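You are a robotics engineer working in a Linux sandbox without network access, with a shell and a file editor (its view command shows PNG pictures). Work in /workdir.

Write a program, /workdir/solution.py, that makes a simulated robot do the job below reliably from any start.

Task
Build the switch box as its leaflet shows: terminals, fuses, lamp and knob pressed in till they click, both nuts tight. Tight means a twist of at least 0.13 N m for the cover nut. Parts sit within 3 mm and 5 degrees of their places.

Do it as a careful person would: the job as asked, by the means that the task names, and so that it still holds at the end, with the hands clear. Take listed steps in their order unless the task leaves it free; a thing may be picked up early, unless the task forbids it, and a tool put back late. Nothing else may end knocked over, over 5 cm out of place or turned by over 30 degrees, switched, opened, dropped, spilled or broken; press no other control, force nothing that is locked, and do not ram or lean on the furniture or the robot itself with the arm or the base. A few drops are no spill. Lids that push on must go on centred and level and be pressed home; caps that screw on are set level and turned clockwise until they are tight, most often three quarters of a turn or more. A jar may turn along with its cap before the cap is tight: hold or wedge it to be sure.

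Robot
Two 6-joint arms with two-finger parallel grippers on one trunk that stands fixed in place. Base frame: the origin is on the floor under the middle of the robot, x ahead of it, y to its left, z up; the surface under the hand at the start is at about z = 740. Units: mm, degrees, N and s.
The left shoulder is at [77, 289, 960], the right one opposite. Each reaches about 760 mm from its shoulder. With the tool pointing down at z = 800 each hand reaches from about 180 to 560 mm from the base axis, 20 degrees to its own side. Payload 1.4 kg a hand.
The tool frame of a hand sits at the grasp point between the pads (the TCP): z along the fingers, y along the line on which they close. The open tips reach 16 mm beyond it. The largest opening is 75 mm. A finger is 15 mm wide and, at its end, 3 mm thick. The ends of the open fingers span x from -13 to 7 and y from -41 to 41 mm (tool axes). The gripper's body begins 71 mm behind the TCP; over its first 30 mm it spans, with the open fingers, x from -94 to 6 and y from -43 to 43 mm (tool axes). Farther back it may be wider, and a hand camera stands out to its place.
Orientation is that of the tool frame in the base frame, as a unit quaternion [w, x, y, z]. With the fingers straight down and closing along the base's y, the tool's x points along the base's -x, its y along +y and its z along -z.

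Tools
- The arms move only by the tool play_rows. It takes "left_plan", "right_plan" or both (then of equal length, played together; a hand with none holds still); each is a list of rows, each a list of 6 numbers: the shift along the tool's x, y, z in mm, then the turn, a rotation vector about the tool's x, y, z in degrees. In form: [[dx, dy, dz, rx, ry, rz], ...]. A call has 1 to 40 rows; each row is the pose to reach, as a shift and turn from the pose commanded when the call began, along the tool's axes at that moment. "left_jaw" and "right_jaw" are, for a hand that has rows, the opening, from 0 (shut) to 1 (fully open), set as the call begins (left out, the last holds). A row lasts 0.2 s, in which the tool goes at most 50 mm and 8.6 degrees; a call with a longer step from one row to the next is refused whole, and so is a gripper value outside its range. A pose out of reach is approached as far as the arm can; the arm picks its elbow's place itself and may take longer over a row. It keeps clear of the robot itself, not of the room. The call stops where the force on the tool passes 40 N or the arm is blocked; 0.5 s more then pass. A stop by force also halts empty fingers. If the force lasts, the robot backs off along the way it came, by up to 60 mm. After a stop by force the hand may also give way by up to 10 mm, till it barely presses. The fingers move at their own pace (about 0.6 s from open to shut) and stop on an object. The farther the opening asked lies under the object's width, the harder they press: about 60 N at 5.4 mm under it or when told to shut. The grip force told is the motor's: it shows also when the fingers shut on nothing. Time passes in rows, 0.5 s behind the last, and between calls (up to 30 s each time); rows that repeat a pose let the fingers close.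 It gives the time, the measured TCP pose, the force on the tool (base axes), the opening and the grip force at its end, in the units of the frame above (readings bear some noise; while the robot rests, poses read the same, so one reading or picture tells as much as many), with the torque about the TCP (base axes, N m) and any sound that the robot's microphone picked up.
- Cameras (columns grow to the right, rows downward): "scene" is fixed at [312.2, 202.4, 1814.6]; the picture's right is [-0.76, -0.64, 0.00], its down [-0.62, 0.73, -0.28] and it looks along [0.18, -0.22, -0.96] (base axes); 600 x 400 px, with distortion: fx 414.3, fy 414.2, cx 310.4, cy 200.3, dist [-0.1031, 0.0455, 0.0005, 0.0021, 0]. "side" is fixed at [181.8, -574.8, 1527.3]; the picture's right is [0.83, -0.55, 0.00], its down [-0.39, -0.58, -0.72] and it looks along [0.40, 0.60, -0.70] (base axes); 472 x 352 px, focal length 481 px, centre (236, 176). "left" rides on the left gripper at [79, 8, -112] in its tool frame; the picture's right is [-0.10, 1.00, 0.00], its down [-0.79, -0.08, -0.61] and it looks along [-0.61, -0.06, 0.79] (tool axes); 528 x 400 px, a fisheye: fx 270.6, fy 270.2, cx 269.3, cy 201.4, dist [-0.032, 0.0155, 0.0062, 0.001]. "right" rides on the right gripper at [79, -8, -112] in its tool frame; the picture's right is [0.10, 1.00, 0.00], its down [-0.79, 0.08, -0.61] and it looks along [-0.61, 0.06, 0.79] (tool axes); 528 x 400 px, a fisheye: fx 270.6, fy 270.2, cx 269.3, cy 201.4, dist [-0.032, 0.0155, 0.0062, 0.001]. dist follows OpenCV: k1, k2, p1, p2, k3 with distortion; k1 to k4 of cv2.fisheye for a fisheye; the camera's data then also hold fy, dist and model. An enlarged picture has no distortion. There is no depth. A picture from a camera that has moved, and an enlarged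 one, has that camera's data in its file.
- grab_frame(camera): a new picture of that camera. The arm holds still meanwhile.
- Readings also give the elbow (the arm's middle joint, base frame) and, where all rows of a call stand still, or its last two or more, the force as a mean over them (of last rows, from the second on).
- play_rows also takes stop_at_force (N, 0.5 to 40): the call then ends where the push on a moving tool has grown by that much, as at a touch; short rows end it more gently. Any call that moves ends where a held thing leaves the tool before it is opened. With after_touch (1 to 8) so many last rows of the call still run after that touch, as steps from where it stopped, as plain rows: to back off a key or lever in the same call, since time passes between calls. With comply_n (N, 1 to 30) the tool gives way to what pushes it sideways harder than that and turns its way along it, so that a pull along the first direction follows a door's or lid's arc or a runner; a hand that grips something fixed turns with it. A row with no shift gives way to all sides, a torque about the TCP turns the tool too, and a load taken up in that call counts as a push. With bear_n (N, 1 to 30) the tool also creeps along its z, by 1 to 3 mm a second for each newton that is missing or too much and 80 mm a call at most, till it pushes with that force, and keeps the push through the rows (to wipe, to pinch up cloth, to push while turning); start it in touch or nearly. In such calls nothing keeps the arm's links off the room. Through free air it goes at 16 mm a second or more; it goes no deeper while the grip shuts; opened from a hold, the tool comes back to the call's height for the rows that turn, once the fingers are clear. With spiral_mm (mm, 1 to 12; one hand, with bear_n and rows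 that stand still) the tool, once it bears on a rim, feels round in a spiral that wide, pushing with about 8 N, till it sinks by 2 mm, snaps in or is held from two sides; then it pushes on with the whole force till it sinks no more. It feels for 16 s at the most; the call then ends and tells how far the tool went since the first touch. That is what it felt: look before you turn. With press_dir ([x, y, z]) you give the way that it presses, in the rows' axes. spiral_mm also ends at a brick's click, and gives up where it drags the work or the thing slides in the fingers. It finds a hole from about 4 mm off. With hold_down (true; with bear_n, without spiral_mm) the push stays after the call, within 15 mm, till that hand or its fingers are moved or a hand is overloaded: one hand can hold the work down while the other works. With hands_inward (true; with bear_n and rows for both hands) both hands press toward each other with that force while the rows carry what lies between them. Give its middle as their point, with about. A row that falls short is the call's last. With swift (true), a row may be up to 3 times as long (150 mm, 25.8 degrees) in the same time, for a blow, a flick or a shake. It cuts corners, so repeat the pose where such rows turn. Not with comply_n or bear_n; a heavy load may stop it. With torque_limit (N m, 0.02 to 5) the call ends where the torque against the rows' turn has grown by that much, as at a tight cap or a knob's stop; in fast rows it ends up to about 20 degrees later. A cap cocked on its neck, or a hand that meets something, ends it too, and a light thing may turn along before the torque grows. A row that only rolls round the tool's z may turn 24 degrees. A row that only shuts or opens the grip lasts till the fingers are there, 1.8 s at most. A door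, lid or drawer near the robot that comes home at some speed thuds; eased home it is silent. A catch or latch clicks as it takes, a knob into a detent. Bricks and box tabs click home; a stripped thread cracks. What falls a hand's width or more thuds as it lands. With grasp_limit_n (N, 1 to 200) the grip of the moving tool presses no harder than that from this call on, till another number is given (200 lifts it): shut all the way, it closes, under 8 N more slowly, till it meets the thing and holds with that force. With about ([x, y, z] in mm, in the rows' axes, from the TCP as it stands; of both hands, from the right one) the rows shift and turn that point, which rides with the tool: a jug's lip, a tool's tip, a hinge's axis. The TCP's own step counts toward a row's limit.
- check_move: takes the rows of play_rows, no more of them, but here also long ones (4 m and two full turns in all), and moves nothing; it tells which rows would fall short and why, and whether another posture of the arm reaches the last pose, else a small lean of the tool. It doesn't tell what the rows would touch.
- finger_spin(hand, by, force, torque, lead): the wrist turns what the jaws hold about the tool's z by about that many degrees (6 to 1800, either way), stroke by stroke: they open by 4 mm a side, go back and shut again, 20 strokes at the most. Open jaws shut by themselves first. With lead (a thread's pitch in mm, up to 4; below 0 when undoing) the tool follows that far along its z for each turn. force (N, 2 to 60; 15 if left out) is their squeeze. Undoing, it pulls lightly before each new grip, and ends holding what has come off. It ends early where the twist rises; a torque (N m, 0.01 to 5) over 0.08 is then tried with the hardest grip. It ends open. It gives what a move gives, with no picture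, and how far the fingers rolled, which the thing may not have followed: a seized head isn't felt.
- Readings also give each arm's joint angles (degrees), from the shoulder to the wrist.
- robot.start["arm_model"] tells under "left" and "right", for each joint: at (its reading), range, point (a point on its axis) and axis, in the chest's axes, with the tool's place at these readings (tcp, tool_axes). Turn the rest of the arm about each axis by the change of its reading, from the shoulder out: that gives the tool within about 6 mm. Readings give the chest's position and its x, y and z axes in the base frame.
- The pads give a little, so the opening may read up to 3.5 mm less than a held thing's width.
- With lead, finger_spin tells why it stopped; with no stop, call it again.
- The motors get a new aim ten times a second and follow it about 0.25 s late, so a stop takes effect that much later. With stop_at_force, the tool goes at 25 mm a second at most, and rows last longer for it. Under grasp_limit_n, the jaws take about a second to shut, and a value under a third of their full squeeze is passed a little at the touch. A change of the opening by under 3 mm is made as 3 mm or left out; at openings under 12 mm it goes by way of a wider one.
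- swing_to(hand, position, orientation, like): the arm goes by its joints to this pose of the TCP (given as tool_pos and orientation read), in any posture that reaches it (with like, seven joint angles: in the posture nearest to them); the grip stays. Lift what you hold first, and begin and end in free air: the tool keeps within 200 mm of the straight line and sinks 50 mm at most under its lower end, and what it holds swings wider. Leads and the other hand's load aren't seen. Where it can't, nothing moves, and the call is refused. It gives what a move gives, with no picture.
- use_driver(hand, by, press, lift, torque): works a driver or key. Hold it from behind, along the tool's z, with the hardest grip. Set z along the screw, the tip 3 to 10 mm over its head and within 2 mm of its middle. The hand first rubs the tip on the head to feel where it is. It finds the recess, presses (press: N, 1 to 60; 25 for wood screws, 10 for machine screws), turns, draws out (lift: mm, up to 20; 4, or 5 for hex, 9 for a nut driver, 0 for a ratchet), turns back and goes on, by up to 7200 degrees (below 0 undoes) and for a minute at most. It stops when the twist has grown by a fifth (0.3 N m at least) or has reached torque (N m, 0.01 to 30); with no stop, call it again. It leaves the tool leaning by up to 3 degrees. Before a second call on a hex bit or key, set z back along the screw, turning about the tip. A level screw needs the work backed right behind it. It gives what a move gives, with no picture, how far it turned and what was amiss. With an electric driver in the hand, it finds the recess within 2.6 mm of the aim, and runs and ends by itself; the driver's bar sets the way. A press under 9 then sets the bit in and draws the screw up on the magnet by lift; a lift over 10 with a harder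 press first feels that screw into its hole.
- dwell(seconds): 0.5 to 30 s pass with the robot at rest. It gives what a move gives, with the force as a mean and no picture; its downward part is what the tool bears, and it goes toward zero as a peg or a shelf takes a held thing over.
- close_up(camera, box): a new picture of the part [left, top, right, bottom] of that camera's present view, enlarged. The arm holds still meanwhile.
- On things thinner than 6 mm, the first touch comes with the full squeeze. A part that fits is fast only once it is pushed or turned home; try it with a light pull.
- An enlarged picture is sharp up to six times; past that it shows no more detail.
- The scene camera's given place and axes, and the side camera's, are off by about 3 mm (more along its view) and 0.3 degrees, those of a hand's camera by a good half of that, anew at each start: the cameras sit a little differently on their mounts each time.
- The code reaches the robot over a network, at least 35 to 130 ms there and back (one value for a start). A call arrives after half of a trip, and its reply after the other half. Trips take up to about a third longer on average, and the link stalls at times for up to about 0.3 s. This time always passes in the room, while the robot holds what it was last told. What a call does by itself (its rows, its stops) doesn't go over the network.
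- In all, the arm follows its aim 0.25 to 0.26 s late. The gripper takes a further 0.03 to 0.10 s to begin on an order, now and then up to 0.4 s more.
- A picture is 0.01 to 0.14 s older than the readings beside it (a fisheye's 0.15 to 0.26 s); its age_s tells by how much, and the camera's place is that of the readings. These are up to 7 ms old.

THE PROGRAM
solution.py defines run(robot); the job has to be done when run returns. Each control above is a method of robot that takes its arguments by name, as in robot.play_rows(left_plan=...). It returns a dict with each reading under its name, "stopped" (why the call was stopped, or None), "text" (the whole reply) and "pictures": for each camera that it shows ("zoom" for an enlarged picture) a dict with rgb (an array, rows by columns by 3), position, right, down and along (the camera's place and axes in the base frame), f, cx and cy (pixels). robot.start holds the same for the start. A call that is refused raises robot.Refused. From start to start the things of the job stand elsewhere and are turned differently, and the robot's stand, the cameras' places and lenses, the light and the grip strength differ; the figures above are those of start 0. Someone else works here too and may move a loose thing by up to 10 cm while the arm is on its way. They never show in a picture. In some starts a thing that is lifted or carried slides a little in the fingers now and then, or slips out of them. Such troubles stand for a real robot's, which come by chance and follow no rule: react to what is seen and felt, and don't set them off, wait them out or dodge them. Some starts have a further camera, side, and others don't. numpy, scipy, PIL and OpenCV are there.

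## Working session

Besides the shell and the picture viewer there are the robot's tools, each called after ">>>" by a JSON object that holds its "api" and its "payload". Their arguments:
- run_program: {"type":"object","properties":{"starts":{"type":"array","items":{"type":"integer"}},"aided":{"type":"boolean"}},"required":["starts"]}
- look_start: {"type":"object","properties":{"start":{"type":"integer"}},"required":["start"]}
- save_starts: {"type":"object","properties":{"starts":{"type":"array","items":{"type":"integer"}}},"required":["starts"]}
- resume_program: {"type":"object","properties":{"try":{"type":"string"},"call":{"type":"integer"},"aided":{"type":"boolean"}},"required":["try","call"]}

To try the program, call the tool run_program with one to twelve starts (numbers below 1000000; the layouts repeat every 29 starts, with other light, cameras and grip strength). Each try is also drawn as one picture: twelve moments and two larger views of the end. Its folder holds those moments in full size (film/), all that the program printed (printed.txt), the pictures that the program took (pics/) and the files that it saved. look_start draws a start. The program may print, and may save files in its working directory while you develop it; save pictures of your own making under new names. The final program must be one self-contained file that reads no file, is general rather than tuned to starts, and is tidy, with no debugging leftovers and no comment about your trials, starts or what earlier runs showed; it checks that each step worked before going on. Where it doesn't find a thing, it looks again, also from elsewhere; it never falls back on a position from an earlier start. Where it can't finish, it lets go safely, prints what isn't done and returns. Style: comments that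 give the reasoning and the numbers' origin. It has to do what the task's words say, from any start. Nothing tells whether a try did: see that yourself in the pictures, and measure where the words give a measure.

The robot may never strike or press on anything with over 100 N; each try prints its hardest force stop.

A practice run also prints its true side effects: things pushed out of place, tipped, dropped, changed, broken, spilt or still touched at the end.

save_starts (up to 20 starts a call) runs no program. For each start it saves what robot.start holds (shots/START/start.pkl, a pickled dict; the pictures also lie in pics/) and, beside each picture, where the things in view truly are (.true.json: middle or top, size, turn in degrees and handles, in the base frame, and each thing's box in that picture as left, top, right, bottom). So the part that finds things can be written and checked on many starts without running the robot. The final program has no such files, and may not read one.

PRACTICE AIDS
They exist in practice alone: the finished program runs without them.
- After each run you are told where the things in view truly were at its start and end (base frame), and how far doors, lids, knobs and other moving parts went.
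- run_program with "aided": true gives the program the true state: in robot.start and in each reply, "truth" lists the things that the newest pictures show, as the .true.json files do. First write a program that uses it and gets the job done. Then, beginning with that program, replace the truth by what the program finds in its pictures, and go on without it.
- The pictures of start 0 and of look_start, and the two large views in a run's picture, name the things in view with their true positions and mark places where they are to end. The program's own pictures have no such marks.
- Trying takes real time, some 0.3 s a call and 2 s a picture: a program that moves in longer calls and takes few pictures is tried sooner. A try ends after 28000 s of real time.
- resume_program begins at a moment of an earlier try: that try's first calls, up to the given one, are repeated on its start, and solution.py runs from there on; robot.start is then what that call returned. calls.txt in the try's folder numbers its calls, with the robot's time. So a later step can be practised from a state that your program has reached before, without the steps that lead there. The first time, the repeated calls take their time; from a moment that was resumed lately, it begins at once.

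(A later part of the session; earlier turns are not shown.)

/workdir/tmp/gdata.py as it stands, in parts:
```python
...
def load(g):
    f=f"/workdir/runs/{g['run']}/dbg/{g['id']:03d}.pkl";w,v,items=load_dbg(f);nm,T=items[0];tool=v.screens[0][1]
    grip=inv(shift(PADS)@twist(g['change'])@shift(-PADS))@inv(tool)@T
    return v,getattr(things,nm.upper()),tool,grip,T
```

>>> {"api": "run_program", "payload": {"starts": [259,260,261,262,263,264,265,266,267,280], "aided": false}}

```text
start 259: the program ran to its end; ended at 1680 s after 782 calls; force stops 0; side effects: none; picture: runs/058_start259/film.png
truly, at the start (base frame, mm): cable grommet middle [335.0, 53.0, 746.0], turned 47.0 degrees; cable grommet middle [517.0, 290.0, 765.0], turned -14.0 degrees; cover panel middle [606.0, 295.0, 776.0], turned -90.0 degrees; grey terminal middle [645.0, -81.0, 759.0], turned 138.0 degrees; blue terminal middle [324.0, -150.0, 747.0], turned -128.0 degrees; green terminal middle [471.0, -142.0, 759.0], turned -159.0 degrees; fuse carrier middle [544.0, -76.0, 761.0], turned 89.0 degrees; cover nut middle [457.0, 353.0, 759.0], turned 106.0 degrees; fuse carrier middle [602.0, -169.0, 761.0], turned 34.0 degrees; cover nut middle [365.0, -80.0, 759.0], turned -105.0 degrees; pilot lamp middle [556.0, -225.0, 768.0], turned 90.0 degrees; fluted knob middle [415.0, -166.0, 760.0], turned 5.0 degrees; switch box middle [521.0, 70.0, 781.0], turned -90.0 degrees; assembly board middle [521.0, 70.0, 752.0], turned -90.0 degrees
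truly, at the end (base frame, mm): cable grommet middle [493.0, -17.0, 781.0], turned -89.0 degrees; cable grommet middle [490.0, 163.0, 781.0], turned 91.0 degrees; cover panel middle [523.0, 73.0, 806.0], turned -89.0 degrees; grey terminal middle [537.0, 123.0, 771.0], turned 90.0 degrees; blue terminal middle [537.0, 106.0, 771.0], turned 91.0 degrees; green terminal middle [538.0, 89.0, 771.0], turned 91.0 degrees; fuse carrier middle [538.0, 57.0, 774.0], turned -89.0 degrees; cover nut middle [521.0, 149.0, 803.0], turned 166.0 degrees; fuse carrier middle [539.0, 27.0, 774.0], turned -89.0 degrees; cover nut middle [523.0, -3.0, 803.0], turned 174.0 degrees; pilot lamp middle [487.0, 32.0, 796.0], turned 54.0 degrees; fluted knob middle [485.0, 112.0, 804.0], turned 137.0 degrees; ear defenders middle [100.0, -800.0, 1001.0], turned 170.0 degrees; safety goggles middle [-100.0, -700.0, 997.0], turned -170.0 degrees; top tool cabinet drawer middle [-100.0, -667.0, 872.0], slid to 0.0 (shut 0.0, open 375.0); folded work shirt middle [490.0, 596.0, 769.0], turned -89.0 degrees
truly, parts that move: top tool cabinet drawer slides from 0 (shut) to 375 (open) mm: 0 at the start, 0 to 0 on the way, 0 at the end
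blue terminal: the blue terminal is not where it was
grey terminal: the grey terminal had to be shoved into the open
The switch box is built.

start 260: the program ran to its end; ended at 1375 s after 701 calls; force stops 0; side effects: none; picture: runs/058_start260/film.png
truly, at the start (base frame, mm): cable grommet middle [419.0, 164.0, 765.0], turned -141.0 degrees; cable grommet middle [429.0, 263.0, 765.0], turned -95.0 degrees; cover panel middle [606.0, 245.0, 776.0], turned -90.0 degrees; grey terminal middle [628.0, -145.0, 759.0], turned -120.0 degrees; blue terminal middle [528.0, -188.0, 759.0], turned 99.0 degrees; green terminal middle [388.0, -172.0, 759.0], turned -146.0 degrees; fuse carrier middle [328.0, -174.0, 749.0], turned -153.0 degrees; cover nut middle [488.0, 341.0, 759.0], turned 174.0 degrees; fuse carrier middle [585.0, -204.0, 761.0], turned -151.0 degrees; cover nut middle [391.0, -121.0, 759.0], turned 47.0 degrees; pilot lamp middle [556.0, -275.0, 768.0], turned 90.0 degrees; fluted knob middle [442.0, -168.0, 760.0], turned 157.0 degrees; folded work shirt middle [489.0, 546.0, 769.0], turned -89.0 degrees; folded work shirt middle [506.0, 551.0, 749.0], turned -91.0 degrees; top tool cabinet drawer middle [-100.0, -717.0, 872.0], slid to 0.0 (shut 0.0, open 375.0)
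truly, at the end (base frame, mm): cable grommet middle [489.0, 112.0, 781.0], turned -90.0 degrees; cable grommet middle [490.0, -69.0, 781.0], turned -90.0 degrees; cover panel middle [519.0, 23.0, 806.0], turned -90.0 degrees; grey terminal middle [535.0, 72.0, 771.0], turned 90.0 degrees; blue terminal middle [535.0, 55.0, 771.0], turned 91.0 degrees; green terminal middle [535.0, 38.0, 771.0], turned 90.0 degrees; fuse carrier middle [535.0, -24.0, 774.0], turned -90.0 degrees; cover nut middle [519.0, 98.0, 803.0], turned 37.0 degrees; fuse carrier middle [535.0, 6.0, 774.0], turned -90.0 degrees; cover nut middle [519.0, -54.0, 803.0], turned 4.0 degrees; pilot lamp middle [482.0, -17.0, 796.0], turned 119.0 degrees; fluted knob middle [483.0, 62.0, 804.0], turned -161.0 degrees; ear defenders middle [100.0, -850.0, 1001.0], turned 170.0 degrees; safety goggles middle [-100.0, -750.0, 997.0], turned -170.0 degrees; folded work shirt middle [489.0, 546.0, 769.0], turned -89.0 degrees; top tool cabinet drawer middle [-100.0, -717.0, 872.0], slid to 0.0 (shut 0.0, open 375.0)
truly, parts that move: top tool cabinet drawer slides from 0 (shut) to 375 (open) mm: 0 at the start, 0 to 0 on the way, 0 at the end
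fluted knob: stopped in row 5 (right hand): the held thing left the tool; the commanded pose is now the measured one
The switch box is built.

start 261: the program ran to its end; ended at 1418 s after 667 calls; force stops 0; side effects: none; picture: runs/058_start261/film.png
truly, at the start (base frame, mm): cable grommet middle [409.0, 169.0, 765.0], turned -68.0 degrees; cable grommet middle [422.0, -48.0, 765.0], turned 11.0 degrees; cover panel middle [606.0, 295.0, 776.0], turned -90.0 degrees; grey terminal middle [641.0, -250.0, 759.0], turned -117.0 degrees; blue terminal middle [438.0, -164.0, 759.0], turned 101.0 degrees; green terminal middle [379.0, -141.0, 759.0], turned 58.0 degrees; fuse carrier middle [516.0, -104.0, 761.0], turned 165.0 degrees; cover nut middle [464.0, 378.0, 759.0], turned -103.0 degrees; fuse carrier middle [520.0, -161.0, 761.0], turned -3.0 degrees; cover nut middle [327.0, -132.0, 747.0], turned 103.0 degrees; pilot lamp middle [556.0, -225.0, 768.0], turned 90.0 degrees; fluted knob middle [614.0, -142.0, 760.0], turned 142.0 degrees; switch box middle [521.0, 70.0, 781.0], turned -90.0 degrees; assembly board middle [521.0, 70.0, 752.0], turned -90.0 degrees
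truly, at the end (base frame, mm): cable grommet middle [489.0, 163.0, 781.0], turned -91.0 degrees; cable grommet middle [487.0, -18.0, 781.0], turned -91.0 degrees; cover panel middle [517.0, 72.0, 806.0], turned -91.0 degrees; grey terminal middle [535.0, 122.0, 771.0], turned 89.0 degrees; blue terminal middle [534.0, 105.0, 771.0], turned 90.0 degrees; green terminal middle [534.0, 88.0, 771.0], turned 89.0 degrees; fuse carrier middle [533.0, 56.0, 774.0], turned -91.0 degrees; cover nut middle [519.0, 148.0, 803.0], turned -48.0 degrees; fuse carrier middle [533.0, 26.0, 774.0], turned -91.0 degrees; cover nut middle [517.0, -4.0, 803.0], turned 18.0 degrees; pilot lamp middle [481.0, 32.0, 796.0], turned 52.0 degrees; fluted knob middle [482.0, 112.0, 804.0], turned -142.0 degrees; ear defenders middle [100.0, -800.0, 1001.0], turned 170.0 degrees; safety goggles middle [-100.0, -700.0, 997.0], turned -170.0 degrees; top tool cabinet drawer middle [-100.0, -667.0, 872.0], slid to 0.0 (shut 0.0, open 375.0); folded work shirt middle [490.0, 596.0, 769.0], turned -89.0 degrees
truly, parts that move: top tool cabinet drawer slides from 0 (shut) to 375 (open) mm: 0 at the start, 0 to 0 on the way, 0 at the end
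blue terminal: the blue terminal is not where it was
The switch box is built.

start 262: the program ran to its end; ended at 1360 s after 678 calls; force stops 0; side effects: none; picture: runs/058_start262/film.png
truly, at the start (base frame, mm): cable grommet middle [494.0, 218.0, 765.0], turned -111.0 degrees; cable grommet middle [487.0, -108.0, 765.0], turned 166.0 degrees; cover panel middle [606.0, 245.0, 776.0], turned -90.0 degrees; grey terminal middle [640.0, -177.0, 759.0], turned 62.0 degrees; blue terminal middle [546.0, -185.0, 759.0], turned 94.0 degrees; green terminal middle [422.0, -142.0, 759.0], turned -159.0 degrees; fuse carrier middle [585.0, -126.0, 761.0], turned 180.0 degrees; cover nut middle [463.0, 361.0, 750.0], turned 178.0 degrees; fuse carrier middle [556.0, -215.0, 768.0], turned -90.0 degrees; cover nut middle [332.0, -143.0, 747.0], turned 8.0 degrees; pilot lamp middle [556.0, -275.0, 768.0], turned 90.0 degrees; fluted knob middle [434.0, -205.0, 760.0], turned -173.0 degrees; switch box middle [521.0, 20.0, 781.0], turned -90.0 degrees; assembly board middle [521.0, 20.0, 752.0], turned -90.0 degrees; top tool cabinet drawer middle [-100.0, -717.0, 872.0], slid to 0.0 (shut 0.0, open 375.0)
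truly, at the end (base frame, mm): cable grommet middle [488.0, 112.0, 781.0], turned -90.0 degrees; cable grommet middle [488.0, -69.0, 781.0], turned 90.0 degrees; cover panel middle [517.0, 22.0, 806.0], turned -90.0 degrees; grey terminal middle [534.0, 72.0, 771.0], turned 90.0 degrees; blue terminal middle [534.0, 55.0, 771.0], turned 90.0 degrees; green terminal middle [534.0, 38.0, 771.0], turned 90.0 degrees; fuse carrier middle [534.0, 6.0, 774.0], turned -90.0 degrees; cover nut middle [518.0, 98.0, 803.0], turned 37.0 degrees; fuse carrier middle [533.0, -24.0, 774.0], turned -90.0 degrees; cover nut middle [518.0, -54.0, 803.0], turned -109.0 degrees; pilot lamp middle [481.0, -18.0, 796.0], turned -16.0 degrees; fluted knob middle [482.0, 62.0, 804.0], turned 126.0 degrees; ear defenders middle [100.0, -850.0, 1001.0], turned 170.0 degrees; safety goggles middle [-100.0, -750.0, 997.0], turned -170.0 degrees; folded work shirt middle [490.0, 546.0, 769.0], turned -89.0 degrees; top tool cabinet drawer middle [-100.0, -717.0, 872.0], slid to 0.0 (shut 0.0, open 375.0)
truly, parts that move: top tool cabinet drawer slides from 0 (shut) to 375 (open) mm: 0 at the start, 0 to 0 on the way, 0 at the end
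cover nut: the fingers do not get the cover nut
The switch box is built.

start 263: the program ran to its end; ended at 1401 s after 680 calls; force stops 0; side effects: none; picture: runs/058_start263/film.png
truly, at the start (base frame, mm): cable grommet middle [394.0, -19.0, 765.0], turned 154.0 degrees; cable grommet middle [345.0, -109.0, 758.0], turned -95.0 degrees; cover panel middle [606.0, 145.0, 776.0], turned -90.0 degrees; grey terminal middle [421.0, -334.0, 759.0], turned 127.0 degrees; blue terminal middle [480.0, -244.0, 759.0], turned -5.0 degrees; green terminal middle [396.0, -263.0, 759.0], turned -87.0 degrees; fuse carrier middle [538.0, -283.0, 761.0], turned 79.0 degrees; cover nut middle [431.0, 230.0, 759.0], turned 105.0 degrees; fuse carrier middle [604.0, -318.0, 761.0], turned -141.0 degrees; cover nut middle [491.0, -315.0, 759.0], turned 90.0 degrees; pilot lamp middle [556.0, -375.0, 768.0], turned 90.0 degrees; fluted knob middle [362.0, -302.0, 760.0], turned 64.0 degrees; switch box middle [521.0, -80.0, 781.0], turned -90.0 degrees; assembly board middle [521.0, -80.0, 752.0], turned -90.0 degrees
truly, at the end (base frame, mm): cable grommet middle [494.0, 10.0, 781.0], turned 89.0 degrees; cable grommet middle [493.0, -170.0, 781.0], turned 90.0 degrees; cover panel middle [524.0, -81.0, 806.0], turned -91.0 degrees; grey terminal middle [540.0, -31.0, 771.0], turned -90.0 degrees; blue terminal middle [540.0, -48.0, 771.0], turned -91.0 degrees; green terminal middle [540.0, -65.0, 771.0], turned -91.0 degrees; fuse carrier middle [539.0, -97.0, 774.0], turned -90.0 degrees; cover nut middle [525.0, -5.0, 803.0], turned 136.0 degrees; fuse carrier middle [539.0, -127.0, 774.0], turned -90.0 degrees; cover nut middle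 [523.0, -157.0, 803.0], turned 9.0 degrees; pilot lamp middle [488.0, -121.0, 796.0], turned -37.0 degrees; fluted knob middle [488.0, -40.0, 804.0], turned -58.0 degrees; folded work shirt middle [490.0, 446.0, 769.0], turned -89.0 degrees; folded work shirt middle [507.0, 451.0, 749.0], turned -91.0 degrees
The switch box is built.

start 264: the program ran to its end; ended at 1240 s after 623 calls; force stops 0; side effects: none; picture: runs/058_start264/film.png
truly, at the start (base frame, mm): cable grommet middle [471.0, 172.0, 765.0], turned -2.0 degrees; cable grommet middle [565.0, -158.0, 765.0], turned -100.0 degrees; cover panel middle [606.0, 195.0, 776.0], turned -90.0 degrees; grey terminal middle [487.0, -350.0, 759.0], turned -125.0 degrees; blue terminal middle [354.0, -269.0, 756.0], turned -180.0 degrees; green terminal middle [366.0, -182.0, 759.0], turned 146.0 degrees; fuse carrier middle [610.0, -203.0, 761.0], turned 141.0 degrees; cover nut middle [432.0, 271.0, 759.0], turned 7.0 degrees; fuse carrier middle [556.0, -265.0, 768.0], turned -90.0 degrees; cover nut middle [468.0, -200.0, 759.0], turned 168.0 degrees; pilot lamp middle [556.0, -325.0, 768.0], turned 90.0 degrees; fluted knob middle [437.0, -247.0, 760.0], turned 0.0 degrees; switch box middle [521.0, -30.0, 781.0], turned -90.0 degrees; assembly board middle [521.0, -30.0, 752.0], turned -90.0 degrees
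truly, at the end (base frame, mm): cable grommet middle [493.0, 61.0, 781.0], turned 89.0 degrees; cable grommet middle [491.0, -118.0, 781.0], turned -91.0 degrees; cover panel middle [522.0, -29.0, 806.0], turned -91.0 degrees; grey terminal middle [539.0, 20.0, 771.0], turned -91.0 degrees; blue terminal middle [539.0, 3.0, 771.0], turned -91.0 degrees; green terminal middle [539.0, -14.0, 771.0], turned -91.0 degrees; fuse carrier middle [538.0, -46.0, 774.0], turned -91.0 degrees; cover nut middle [523.0, 47.0, 803.0], turned 72.0 degrees; fuse carrier middle [537.0, -76.0, 774.0], turned -91.0 degrees; cover nut middle [521.0, -105.0, 803.0], turned 58.0 degrees; pilot lamp middle [486.0, -69.0, 796.0], turned 127.0 degrees; fluted knob middle [487.0, 11.0, 804.0], turned -165.0 degrees; folded work shirt middle [490.0, 496.0, 769.0], turned -89.0 degrees; ear defenders middle [100.0, -900.0, 1001.0], turned 170.0 degrees; folded work shirt middle [507.0, 501.0, 749.0], turned -91.0 degrees; safety goggles middle [-100.0, -800.0, 997.0], turned -170.0 degrees
The switch box is built.

start 265: the program ran to its end; ended at 1437 s after 668 calls; force stops 0; side effects: none; picture: runs/058_start265/film.png
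truly, at the start (base frame, mm): cable grommet middle [433.0, 115.0, 765.0], turned 141.0 degrees; cable grommet middle [484.0, 311.0, 765.0], turned -60.0 degrees; cover panel middle [606.0, 295.0, 776.0], turned -90.0 degrees; grey terminal middle [624.0, -101.0, 759.0], turned -156.0 degrees; blue terminal middle [332.0, -158.0, 747.0], turned 170.0 degrees; green terminal middle [433.0, -144.0, 759.0], turned 75.0 degrees; fuse carrier middle [556.0, -105.0, 768.0], turned -90.0 degrees; cover nut middle [389.0, 342.0, 759.0], turned -80.0 degrees; fuse carrier middle [491.0, -138.0, 761.0], turned 89.0 degrees; cover nut middle [345.0, -87.0, 751.0], turned 86.0 degrees; pilot lamp middle [556.0, -225.0, 768.0], turned 90.0 degrees; fluted knob middle [381.0, -160.0, 760.0], turned -9.0 degrees; switch box middle [521.0, 70.0, 781.0], turned -90.0 degrees; assembly board middle [521.0, 70.0, 752.0], turned -90.0 degrees
truly, at the end (base frame, mm): cable grommet middle [490.0, 162.0, 781.0], turned 91.0 degrees; cable grommet middle [491.0, -18.0, 781.0], turned -89.0 degrees; cover panel middle [520.0, 72.0, 806.0], turned -89.0 degrees; grey terminal middle [536.0, 122.0, 771.0], turned 90.0 degrees; blue terminal middle [536.0, 105.0, 771.0], turned 91.0 degrees; green terminal middle [536.0, 88.0, 771.0], turned 91.0 degrees; fuse carrier middle [536.0, 56.0, 774.0], turned -89.0 degrees; cover nut middle [520.0, 148.0, 803.0], turned -79.0 degrees; fuse carrier middle [536.0, 26.0, 774.0], turned -89.0 degrees; cover nut middle [521.0, -4.0, 803.0], turned 39.0 degrees; pilot lamp middle [485.0, 32.0, 796.0], turned 54.0 degrees; fluted knob middle [484.0, 112.0, 804.0], turned -99.0 degrees; ear defenders middle [100.0, -800.0, 1001.0], turned 170.0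 degrees; safety goggles middle [-100.0, -700.0, 997.0], turned -170.0 degrees; top tool cabinet drawer middle [-100.0, -667.0, 872.0], slid to 0.0 (shut 0.0, open 375.0); folded work shirt middle [490.0, 596.0, 769.0], turned -89.0 degrees
truly, parts that move: top tool cabinet drawer slides from 0 (shut) to 375 (open) mm: 0 at the start, 0 to 0 on the way, 0 at the end
The switch box is built.

start 266: the program ran to its end; ended at 1272 s after 640 calls; force stops 0; side effects: none; picture: runs/058_start266/film.png
truly, at the start (base frame, mm): cable grommet middle [409.0, -7.0, 765.0], turned -76.0 degrees; cable grommet middle [440.0, 126.0, 765.0], turned 72.0 degrees; cover panel middle [606.0, 195.0, 776.0], turned -90.0 degrees; grey terminal middle [647.0, -292.0, 759.0], turned 33.0 degrees; blue terminal middle [421.0, -270.0, 766.0], turned -90.0 degrees; green terminal middle [448.0, -197.0, 759.0], turned 89.0 degrees; fuse carrier middle [559.0, -173.0, 761.0], turned -89.0 degrees; cover nut middle [407.0, 285.0, 759.0], turned -71.0 degrees; fuse carrier middle [556.0, -265.0, 768.0], turned -90.0 degrees; cover nut middle [343.0, -273.0, 747.0], turned -23.0 degrees; pilot lamp middle [556.0, -325.0, 768.0], turned 90.0 degrees; fluted knob middle [479.0, -266.0, 760.0], turned 68.0 degrees; folded work shirt middle [490.0, 496.0, 769.0], turned -89.0 degrees; folded work shirt middle [507.0, 501.0, 749.0], turned -91.0 degrees; switch box middle [521.0, -30.0, 781.0], turned -90.0 degrees; assembly board middle [521.0, -30.0, 752.0], turned -90.0 degrees
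truly, at the end (base frame, mm): cable grommet middle [490.0, -119.0, 781.0], turned -90.0 degrees; cable grommet middle [491.0, 61.0, 781.0], turned 90.0 degrees; cover panel middle [521.0, -29.0, 806.0], turned -91.0 degrees; grey terminal middle [537.0, 20.0, 771.0], turned -90.0 degrees; blue terminal middle [537.0, 3.0, 771.0], turned -90.0 degrees; green terminal middle [537.0, -14.0, 771.0], turned -90.0 degrees; fuse carrier middle [536.0, -46.0, 774.0], turned -90.0 degrees; cover nut middle [521.0, 46.0, 803.0], turned 161.0 degrees; fuse carrier middle [536.0, -76.0, 774.0], turned -90.0 degrees; cover nut middle [520.0, -106.0, 803.0], turned 2.0 degrees; pilot lamp middle [484.0, -68.0, 796.0], turned 128.0 degrees; fluted knob middle [485.0, 11.0, 804.0], turned -81.0 degrees; folded work shirt middle [490.0, 496.0, 769.0], turned -89.0 degrees; ear defenders middle [100.0, -900.0, 1001.0], turned 170.0 degrees; folded work shirt middle [507.0, 501.0, 749.0], turned -91.0 degrees; safety goggles middle [-100.0, -800.0, 997.0], turned -170.0 degrees
The switch box is built.

start 267: the program ran to its end; ended at 1378 s after 670 calls; force stops 0; side effects: none; picture: runs/058_start267/film.png
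truly, at the start (base frame, mm): cable grommet middle [346.0, 192.0, 758.0], turned 78.0 degrees; cable grommet middle [405.0, 42.0, 765.0], turned -13.0 degrees; cover panel middle [606.0, 345.0, 776.0], turned -90.0 degrees; grey terminal middle [652.0, -164.0, 759.0], turned 35.0 degrees; blue terminal middle [421.0, -120.0, 766.0], turned -90.0 degrees; green terminal middle [397.0, -58.0, 759.0], turned 12.0 degrees; fuse carrier middle [556.0, -55.0, 768.0], turned -90.0 degrees; cover nut middle [491.0, 405.0, 759.0], turned 90.0 degrees; fuse carrier middle [341.0, -119.0, 755.0], turned -168.0 degrees; cover nut middle [499.0, -122.0, 759.0], turned 52.0 degrees; pilot lamp middle [556.0, -175.0, 768.0], turned 90.0 degrees; fluted knob middle [618.0, -87.0, 760.0], turned 63.0 degrees; switch box middle [521.0, 120.0, 781.0], turned -90.0 degrees; assembly board middle [521.0, 120.0, 752.0], turned -90.0 degrees
truly, at the end (base frame, mm): cable grommet middle [490.0, 209.0, 781.0], turned -88.0 degrees; cable grommet middle [496.0, 29.0, 781.0], turned 92.0 degrees; cover panel middle [523.0, 121.0, 806.0], turned -88.0 degrees; grey terminal middle [538.0, 171.0, 771.0], turned -89.0 degrees; blue terminal middle [539.0, 154.0, 771.0], turned -88.0 degrees; green terminal middle [539.0, 137.0, 771.0], turned 92.0 degrees; fuse carrier middle [540.0, 105.0, 774.0], turned -88.0 degrees; cover nut middle [521.0, 196.0, 803.0], turned -52.0 degrees; fuse carrier middle [541.0, 75.0, 774.0], turned -88.0 degrees; cover nut middle [526.0, 44.0, 803.0], turned 64.0 degrees; pilot lamp middle [489.0, 79.0, 796.0], turned 25.0 degrees; fluted knob middle [486.0, 159.0, 804.0], turned 63.0 degrees; ear defenders middle [100.0, -750.0, 1001.0], turned 170.0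 degrees; safety goggles middle [-100.0, -650.0, 997.0], turned -170.0 degrees; top tool cabinet drawer middle [-100.0, -617.0, 872.0], slid to 0.0 (shut 0.0, open 375.0); second tool cabinet drawer middle [-100.0, -617.0, 779.0], slid to 0.0 (shut 0.0, open 375.0)
truly, parts that move: top tool cabinet drawer slides from 0 (shut) to 375 (open) mm: 0 at the start, 0 to 0 on the way, 0 at the end; second tool cabinet drawer slides from 0 (shut) to 375 (open) mm: 0 at the start, 0 to 0 on the way, 0 at the end
The switch box is built.

start 280: the program ran to its end; ended at 1459 s after 715 calls; force stops 0; side effects: none; picture: runs/058_start280/film.png
truly, at the start (base frame, mm): cable grommet middle [465.0, 306.0, 765.0], turned 140.0 degrees; cable grommet middle [423.0, 7.0, 765.0], turned 14.0 degrees; cover panel middle [606.0, 295.0, 776.0], turned -90.0 degrees; grey terminal middle [602.0, -231.0, 759.0], turned 109.0 degrees; blue terminal middle [506.0, -172.0, 759.0], turned 24.0 degrees; green terminal middle [605.0, -82.0, 759.0], turned -16.0 degrees; fuse carrier middle [404.0, -161.0, 761.0], turned 165.0 degrees; cover nut middle [399.0, 337.0, 759.0], turned -19.0 degrees; fuse carrier middle [340.0, -166.0, 755.0], turned -180.0 degrees; cover nut middle [427.0, -102.0, 759.0], turned -84.0 degrees; pilot lamp middle [556.0, -225.0, 768.0], turned 90.0 degrees; fluted knob middle [488.0, -100.0, 760.0], turned 90.0 degrees; switch box middle [521.0, 70.0, 781.0], turned -90.0 degrees; assembly board middle [521.0, 70.0, 752.0], turned -90.0 degrees
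truly, at the end (base frame, mm): cable grommet middle [488.0, 164.0, 781.0], turned 90.0 degrees; cable grommet middle [489.0, -17.0, 781.0], turned -90.0 degrees; cover panel middle [518.0, 74.0, 806.0], turned -90.0 degrees; grey terminal middle [535.0, 123.0, 771.0], turned 89.0 degrees; blue terminal middle [535.0, 106.0, 771.0], turned 90.0 degrees; green terminal middle [535.0, 89.0, 771.0], turned 90.0 degrees; fuse carrier middle [534.0, 57.0, 774.0], turned -90.0 degrees; cover nut middle [519.0, 149.0, 803.0], turned 45.0 degrees; fuse carrier middle [534.0, 27.0, 774.0], turned -90.0 degrees; cover nut middle [519.0, -3.0, 803.0], turned 174.0 degrees; pilot lamp middle [482.0, 34.0, 796.0], turned 60.0 degrees; fluted knob middle [483.0, 113.0, 804.0], turned -135.0 degrees; ear defenders middle [100.0, -800.0, 1001.0], turned 170.0 degrees; safety goggles middle [-100.0, -700.0, 997.0], turned -170.0 degrees; top tool cabinet drawer middle [-100.0, -667.0, 872.0], slid to 0.0 (shut 0.0, open 375.0); folded work shirt middle [489.0, 596.0, 769.0], turned -89.0 degrees
truly, parts that move: top tool cabinet drawer slides from 0 (shut) to 375 (open) mm: 0 at the start, 0 to 0 on the way, 0 at the end
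green terminal: the fingers do not get the green terminal
The switch box is built.
```

View /workdir/runs/058_start262/film.png

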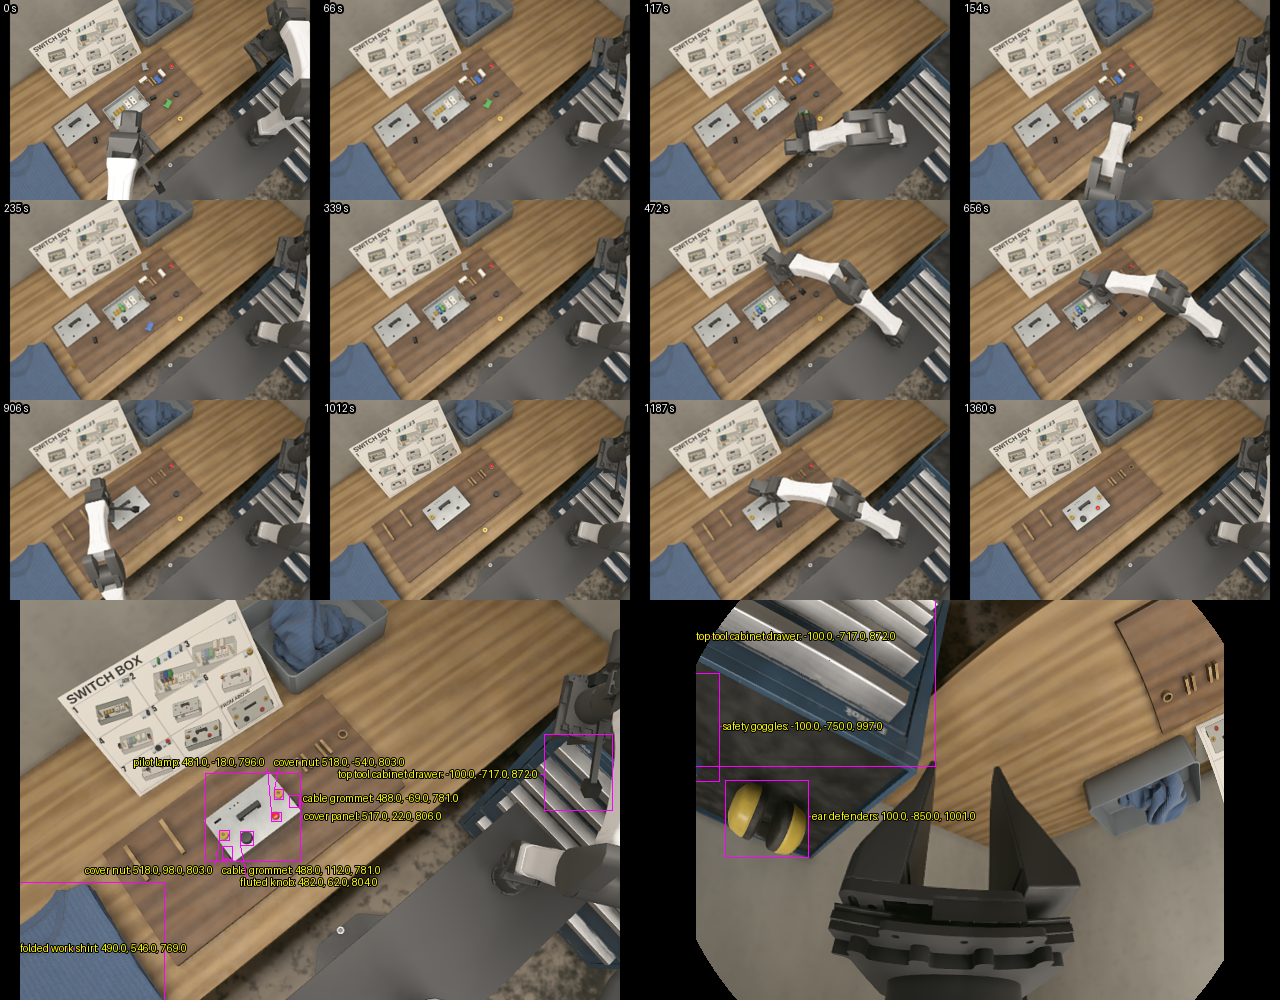

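```bash
cd /workdir; ls runs/058_start262 runs/058_start262/film; python3 -c "
import json,glob
f=sorted(glob.glob('/workdir/shots/1/pics/*.true.json'))
print(f)
d=json.load(open(f[-2]));print(d.keys());print(json.dumps(d)[:2500])"
```

```text
runs/058_start262:
calls.txt
film
film.png
pics
printed.txt
solution.py

runs/058_start262/film:
00_0s.png
01_66s.png
02_117s.png
03_154s.png
04_235s.png
05_339s.png
06_472s.png
07_656s.png
08_906s.png
09_1012s.png
10_1187s.png
11_1360s.png
['/workdir/shots/1/pics/000_left.true.json', '/workdir/shots/1/pics/000_right.true.json', '/workdir/shots/1/pics/000_scene.true.json', '/workdir/shots/1/pics/000_side.true.json']
dict_keys(['time_s', 'things'])
{"time_s": 0.0, "things": [{"name": "cable grommet", "centre": [494.0, 218.0, 765.0], "size": [13.0, 28.0, 25.0], "yaw": -111.0, "tilt": 0, "foot_top_z": [752.0, 777.0], "box": [242, 270, 255, 281]}, {"name": "cable grommet", "centre": [487.0, -108.0, 765.0], "size": [13.0, 28.0, 25.0], "yaw": 166.0, "tilt": 0, "foot_top_z": [752.0, 777.0], "box": [291, 150, 301, 164]}, {"name": "cover panel", "centre": [606.0, 245.0, 776.0], "size": [185.0, 120.0, 24.0], "yaw": -90.0, "tilt": 0, "foot_top_z": [764.0, 788.0], "box": [166, 228, 239, 315]}, {"name": "grey terminal", "centre": [640.0, -177.0, 759.0], "size": [14.0, 40.0, 28.0], "yaw": 62.0, "tilt": 90, "foot_top_z": [752.0, 766.0], "box": [243, 110, 261, 128]}, {"name": "blue terminal", "centre": [546.0, -185.0, 759.0], "size": [14.0, 40.0, 28.0], "yaw": 94.0, "tilt": 90, "foot_top_z": [752.0, 766.0], "box": [276, 120, 294, 134]}, {"name": "green terminal", "centre": [422.0, -142.0, 759.0], "size": [14.0, 40.0, 28.0], "yaw": -159.0, "tilt": 90, "foot_top_z": [752.0, 766.0], "box": [317, 147, 329, 162]}, {"name": "fuse carrier", "centre": [585.0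, -126.0, 761.0], "size": [18.0, 42.0, 28.0], "yaw": 180.0, "tilt": 90, "foot_top_z": [752.0, 770.0], "box": [256, 132, 270, 149]}, {"name": "cover nut", "centre": [463.0, 361.0, 750.0], "size": [22.0, 22.0, 15.0], "yaw": 178.0, "tilt": 52, "foot_top_z": [734.0, 766.0], "box": [236, 332, 245, 341]}, {"name": "fuse carrier", "centre": [556.0, -215.0, 768.0], "size": [18.0, 42.0, 28.0], "yaw": -90.0, "tilt": 0, "foot_top_z": [754.0, 782.0], "box": [276, 107, 293, 120]}, {"name": "cover nut", "centre": [332.0, -143.0, 747.0], "size": [22.0, 22.0, 15.0], "yaw": 8.0, "tilt": 0, "foot_top_z": [740.0, 755.0], "box": [351, 162, 360, 170]}, {"name": "pilot lamp", "centre": [556.0, -275.0, 768.0], "size": [22.0, 22.0, 32.0], "yaw": 90.0, "tilt": 0, "foot_top_z": [752.0, 784.0], "box": [289, 90, 296, 100]}, {"name": "fluted knob", "centre": [434.0, -205.0, 760.0], "size": [28.0, 28.0, 16.0], "yaw": -173.0, "tilt": 0, "foot_top_z": [752.0, 768.0], "box": [321, 126, 332, 138]}, {"name": "switch box", "centre": [521.0, 20.0, 781.0], "size": [183.0, 118.0, 58.0], "yaw": -90.0, "tilt": 0, "foot_top_z": [752.0, 810.0], "box": [230, 155, 300, 239]}, {"name": "assembly board", "centre": [521.0, 20.0, 752.0], "size": [660.0, 320.0, 24.0], "yaw": -90.0, "tilt": 0, "foot_top_z": [740.0, 764.0], "box": [162, 76, 361, 347]}]}
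```

```bash
cd /workdir && cat tmp/sheet.py; grep -n -i -B6 -A6 "left the tool" runs/058_start260/calls.txt | cut -c1-220 | head -40; ls runs/058_start260/pics | tail -30
```

```text
"""sheet.py RUN lo hi [cell] : contact sheet of a run's pictures -> tmp/m.png"""
import sys,glob
from PIL import Image, ImageDraw
run,lo,hi=sys.argv[1],int(sys.argv[2]),int(sys.argv[3]);c=int(sys.argv[4]) if len(sys.argv)>4 else 200
fs=sorted(glob.glob(f'/workdir/runs/{run}/pics/*.png'),key=lambda f:int(f.split('/')[-1].split('_')[0]))
import json
num=lambda f:int(f.split('/')[-1].split('_')[0])
fs=[f for f in fs if lo<=num(f)<=hi and json.load(open(f[:-3]+'json'))['position'][2]<1500]
n=1600//c
W=Image.new('RGB',(n*c,((len(fs)+n-1)//n)*c))
for i,f in enumerate(fs):
    im=Image.open(f).convert('RGB');im.thumbnail((c,c));ImageDraw.Draw(im).text((2,2),str(num(f)),fill='yellow');W.paste(im,((i%n)*c,(i//n)*c))
W.save('/workdir/tmp/m.png');print(len(fs))
690_zoom.json
690_zoom.png
693_zoom.json
693_zoom.png
701_zoom.json
701_zoom.png
702_zoom.json
702_zoom.png
704_zoom.json
704_zoom.png
705_zoom.json
705_zoom.png
721_zoom.json
721_zoom.png
722_zoom.json
722_zoom.png
727_zoom.json
727_zoom.png
734_zoom.json
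734_zoom.png
735_zoom.json
735_zoom.png
737_zoom.json
737_zoom.png
738_zoom.json
738_zoom.png
751_zoom.json
751_zoom.png
752_zoom.json
752_zoom.png
```

```bash
cd /workdir && sed -n 600,665p runs/058_start260/calls.txt | cut -c1-170; python3 tmp/sheet.py 058_start260 640 722 266
```

```text
600 1214.9 s play_rows
601 1215.9 s play_rows
602 1218.7 s play_rows
603 1219.5 s swing_to
604 1225.7 s play_rows
605 1225.8 s close_up
606 1226.0 s close_up
607 1236.2 s play_rows
608 1236.3 s close_up
609 1239.2 s play_rows
610 1240.3 s play_rows
611 1242.5 s play_rows
612 1243.5 s play_rows
613 1245.2 s play_rows
614 1246.1 s play_rows
615 1248.9 s play_rows
616 1249.7 s swing_to
617 1255.7 s play_rows
618 1257.9 s play_rows
619 1257.9 s grab_frame
620 1258.0 s close_up
621 1258.1 s close_up
622 1258.2 s close_up
623 1258.3 s close_up
624 1258.4 s close_up
625 1258.5 s close_up
626 1258.6 s close_up
627 1258.7 s close_up
628 1258.8 s close_up
629 1258.9 s close_up
630 1259.0 s close_up
631 1259.1 s close_up
632 1259.2 s close_up
633 1259.3 s close_up
634 1259.4 s close_up
635 1259.5 s close_up
636 1259.6 s close_up
637 1259.7 s close_up
638 1259.8 s close_up
639 1259.9 s close_up
640 1264.6 s swing_to
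641 1273.2 s play_rows
642 1273.2 s close_up
643 1276.0 s play_rows
644 1277.2 s play_rows
645 1279.4 s play_rows
646 1280.3 s play_rows
647 1281.9 s play_rows
648 1284.1 s play_rows
649 1287.9 s play_rows
650 1288.0 s close_up
651 1288.6 s close_up
652 1291.4 s play_rows
653 1291.5 s close_up
654 1291.6 s close_up
655 1293.4 s play_rows
656 1294.5 s play_rows
657 1295.7 s play_rows
658 1296.9 s play_rows
659 1298.1 s play_rows
660 1299.2 s play_rows
661 1300.8 s play_rows
662 1302.4 s play_rows
663 1303.8 s play_rows
664 1305.4 s play_rows
665 1307.3 s play_rows
11
```

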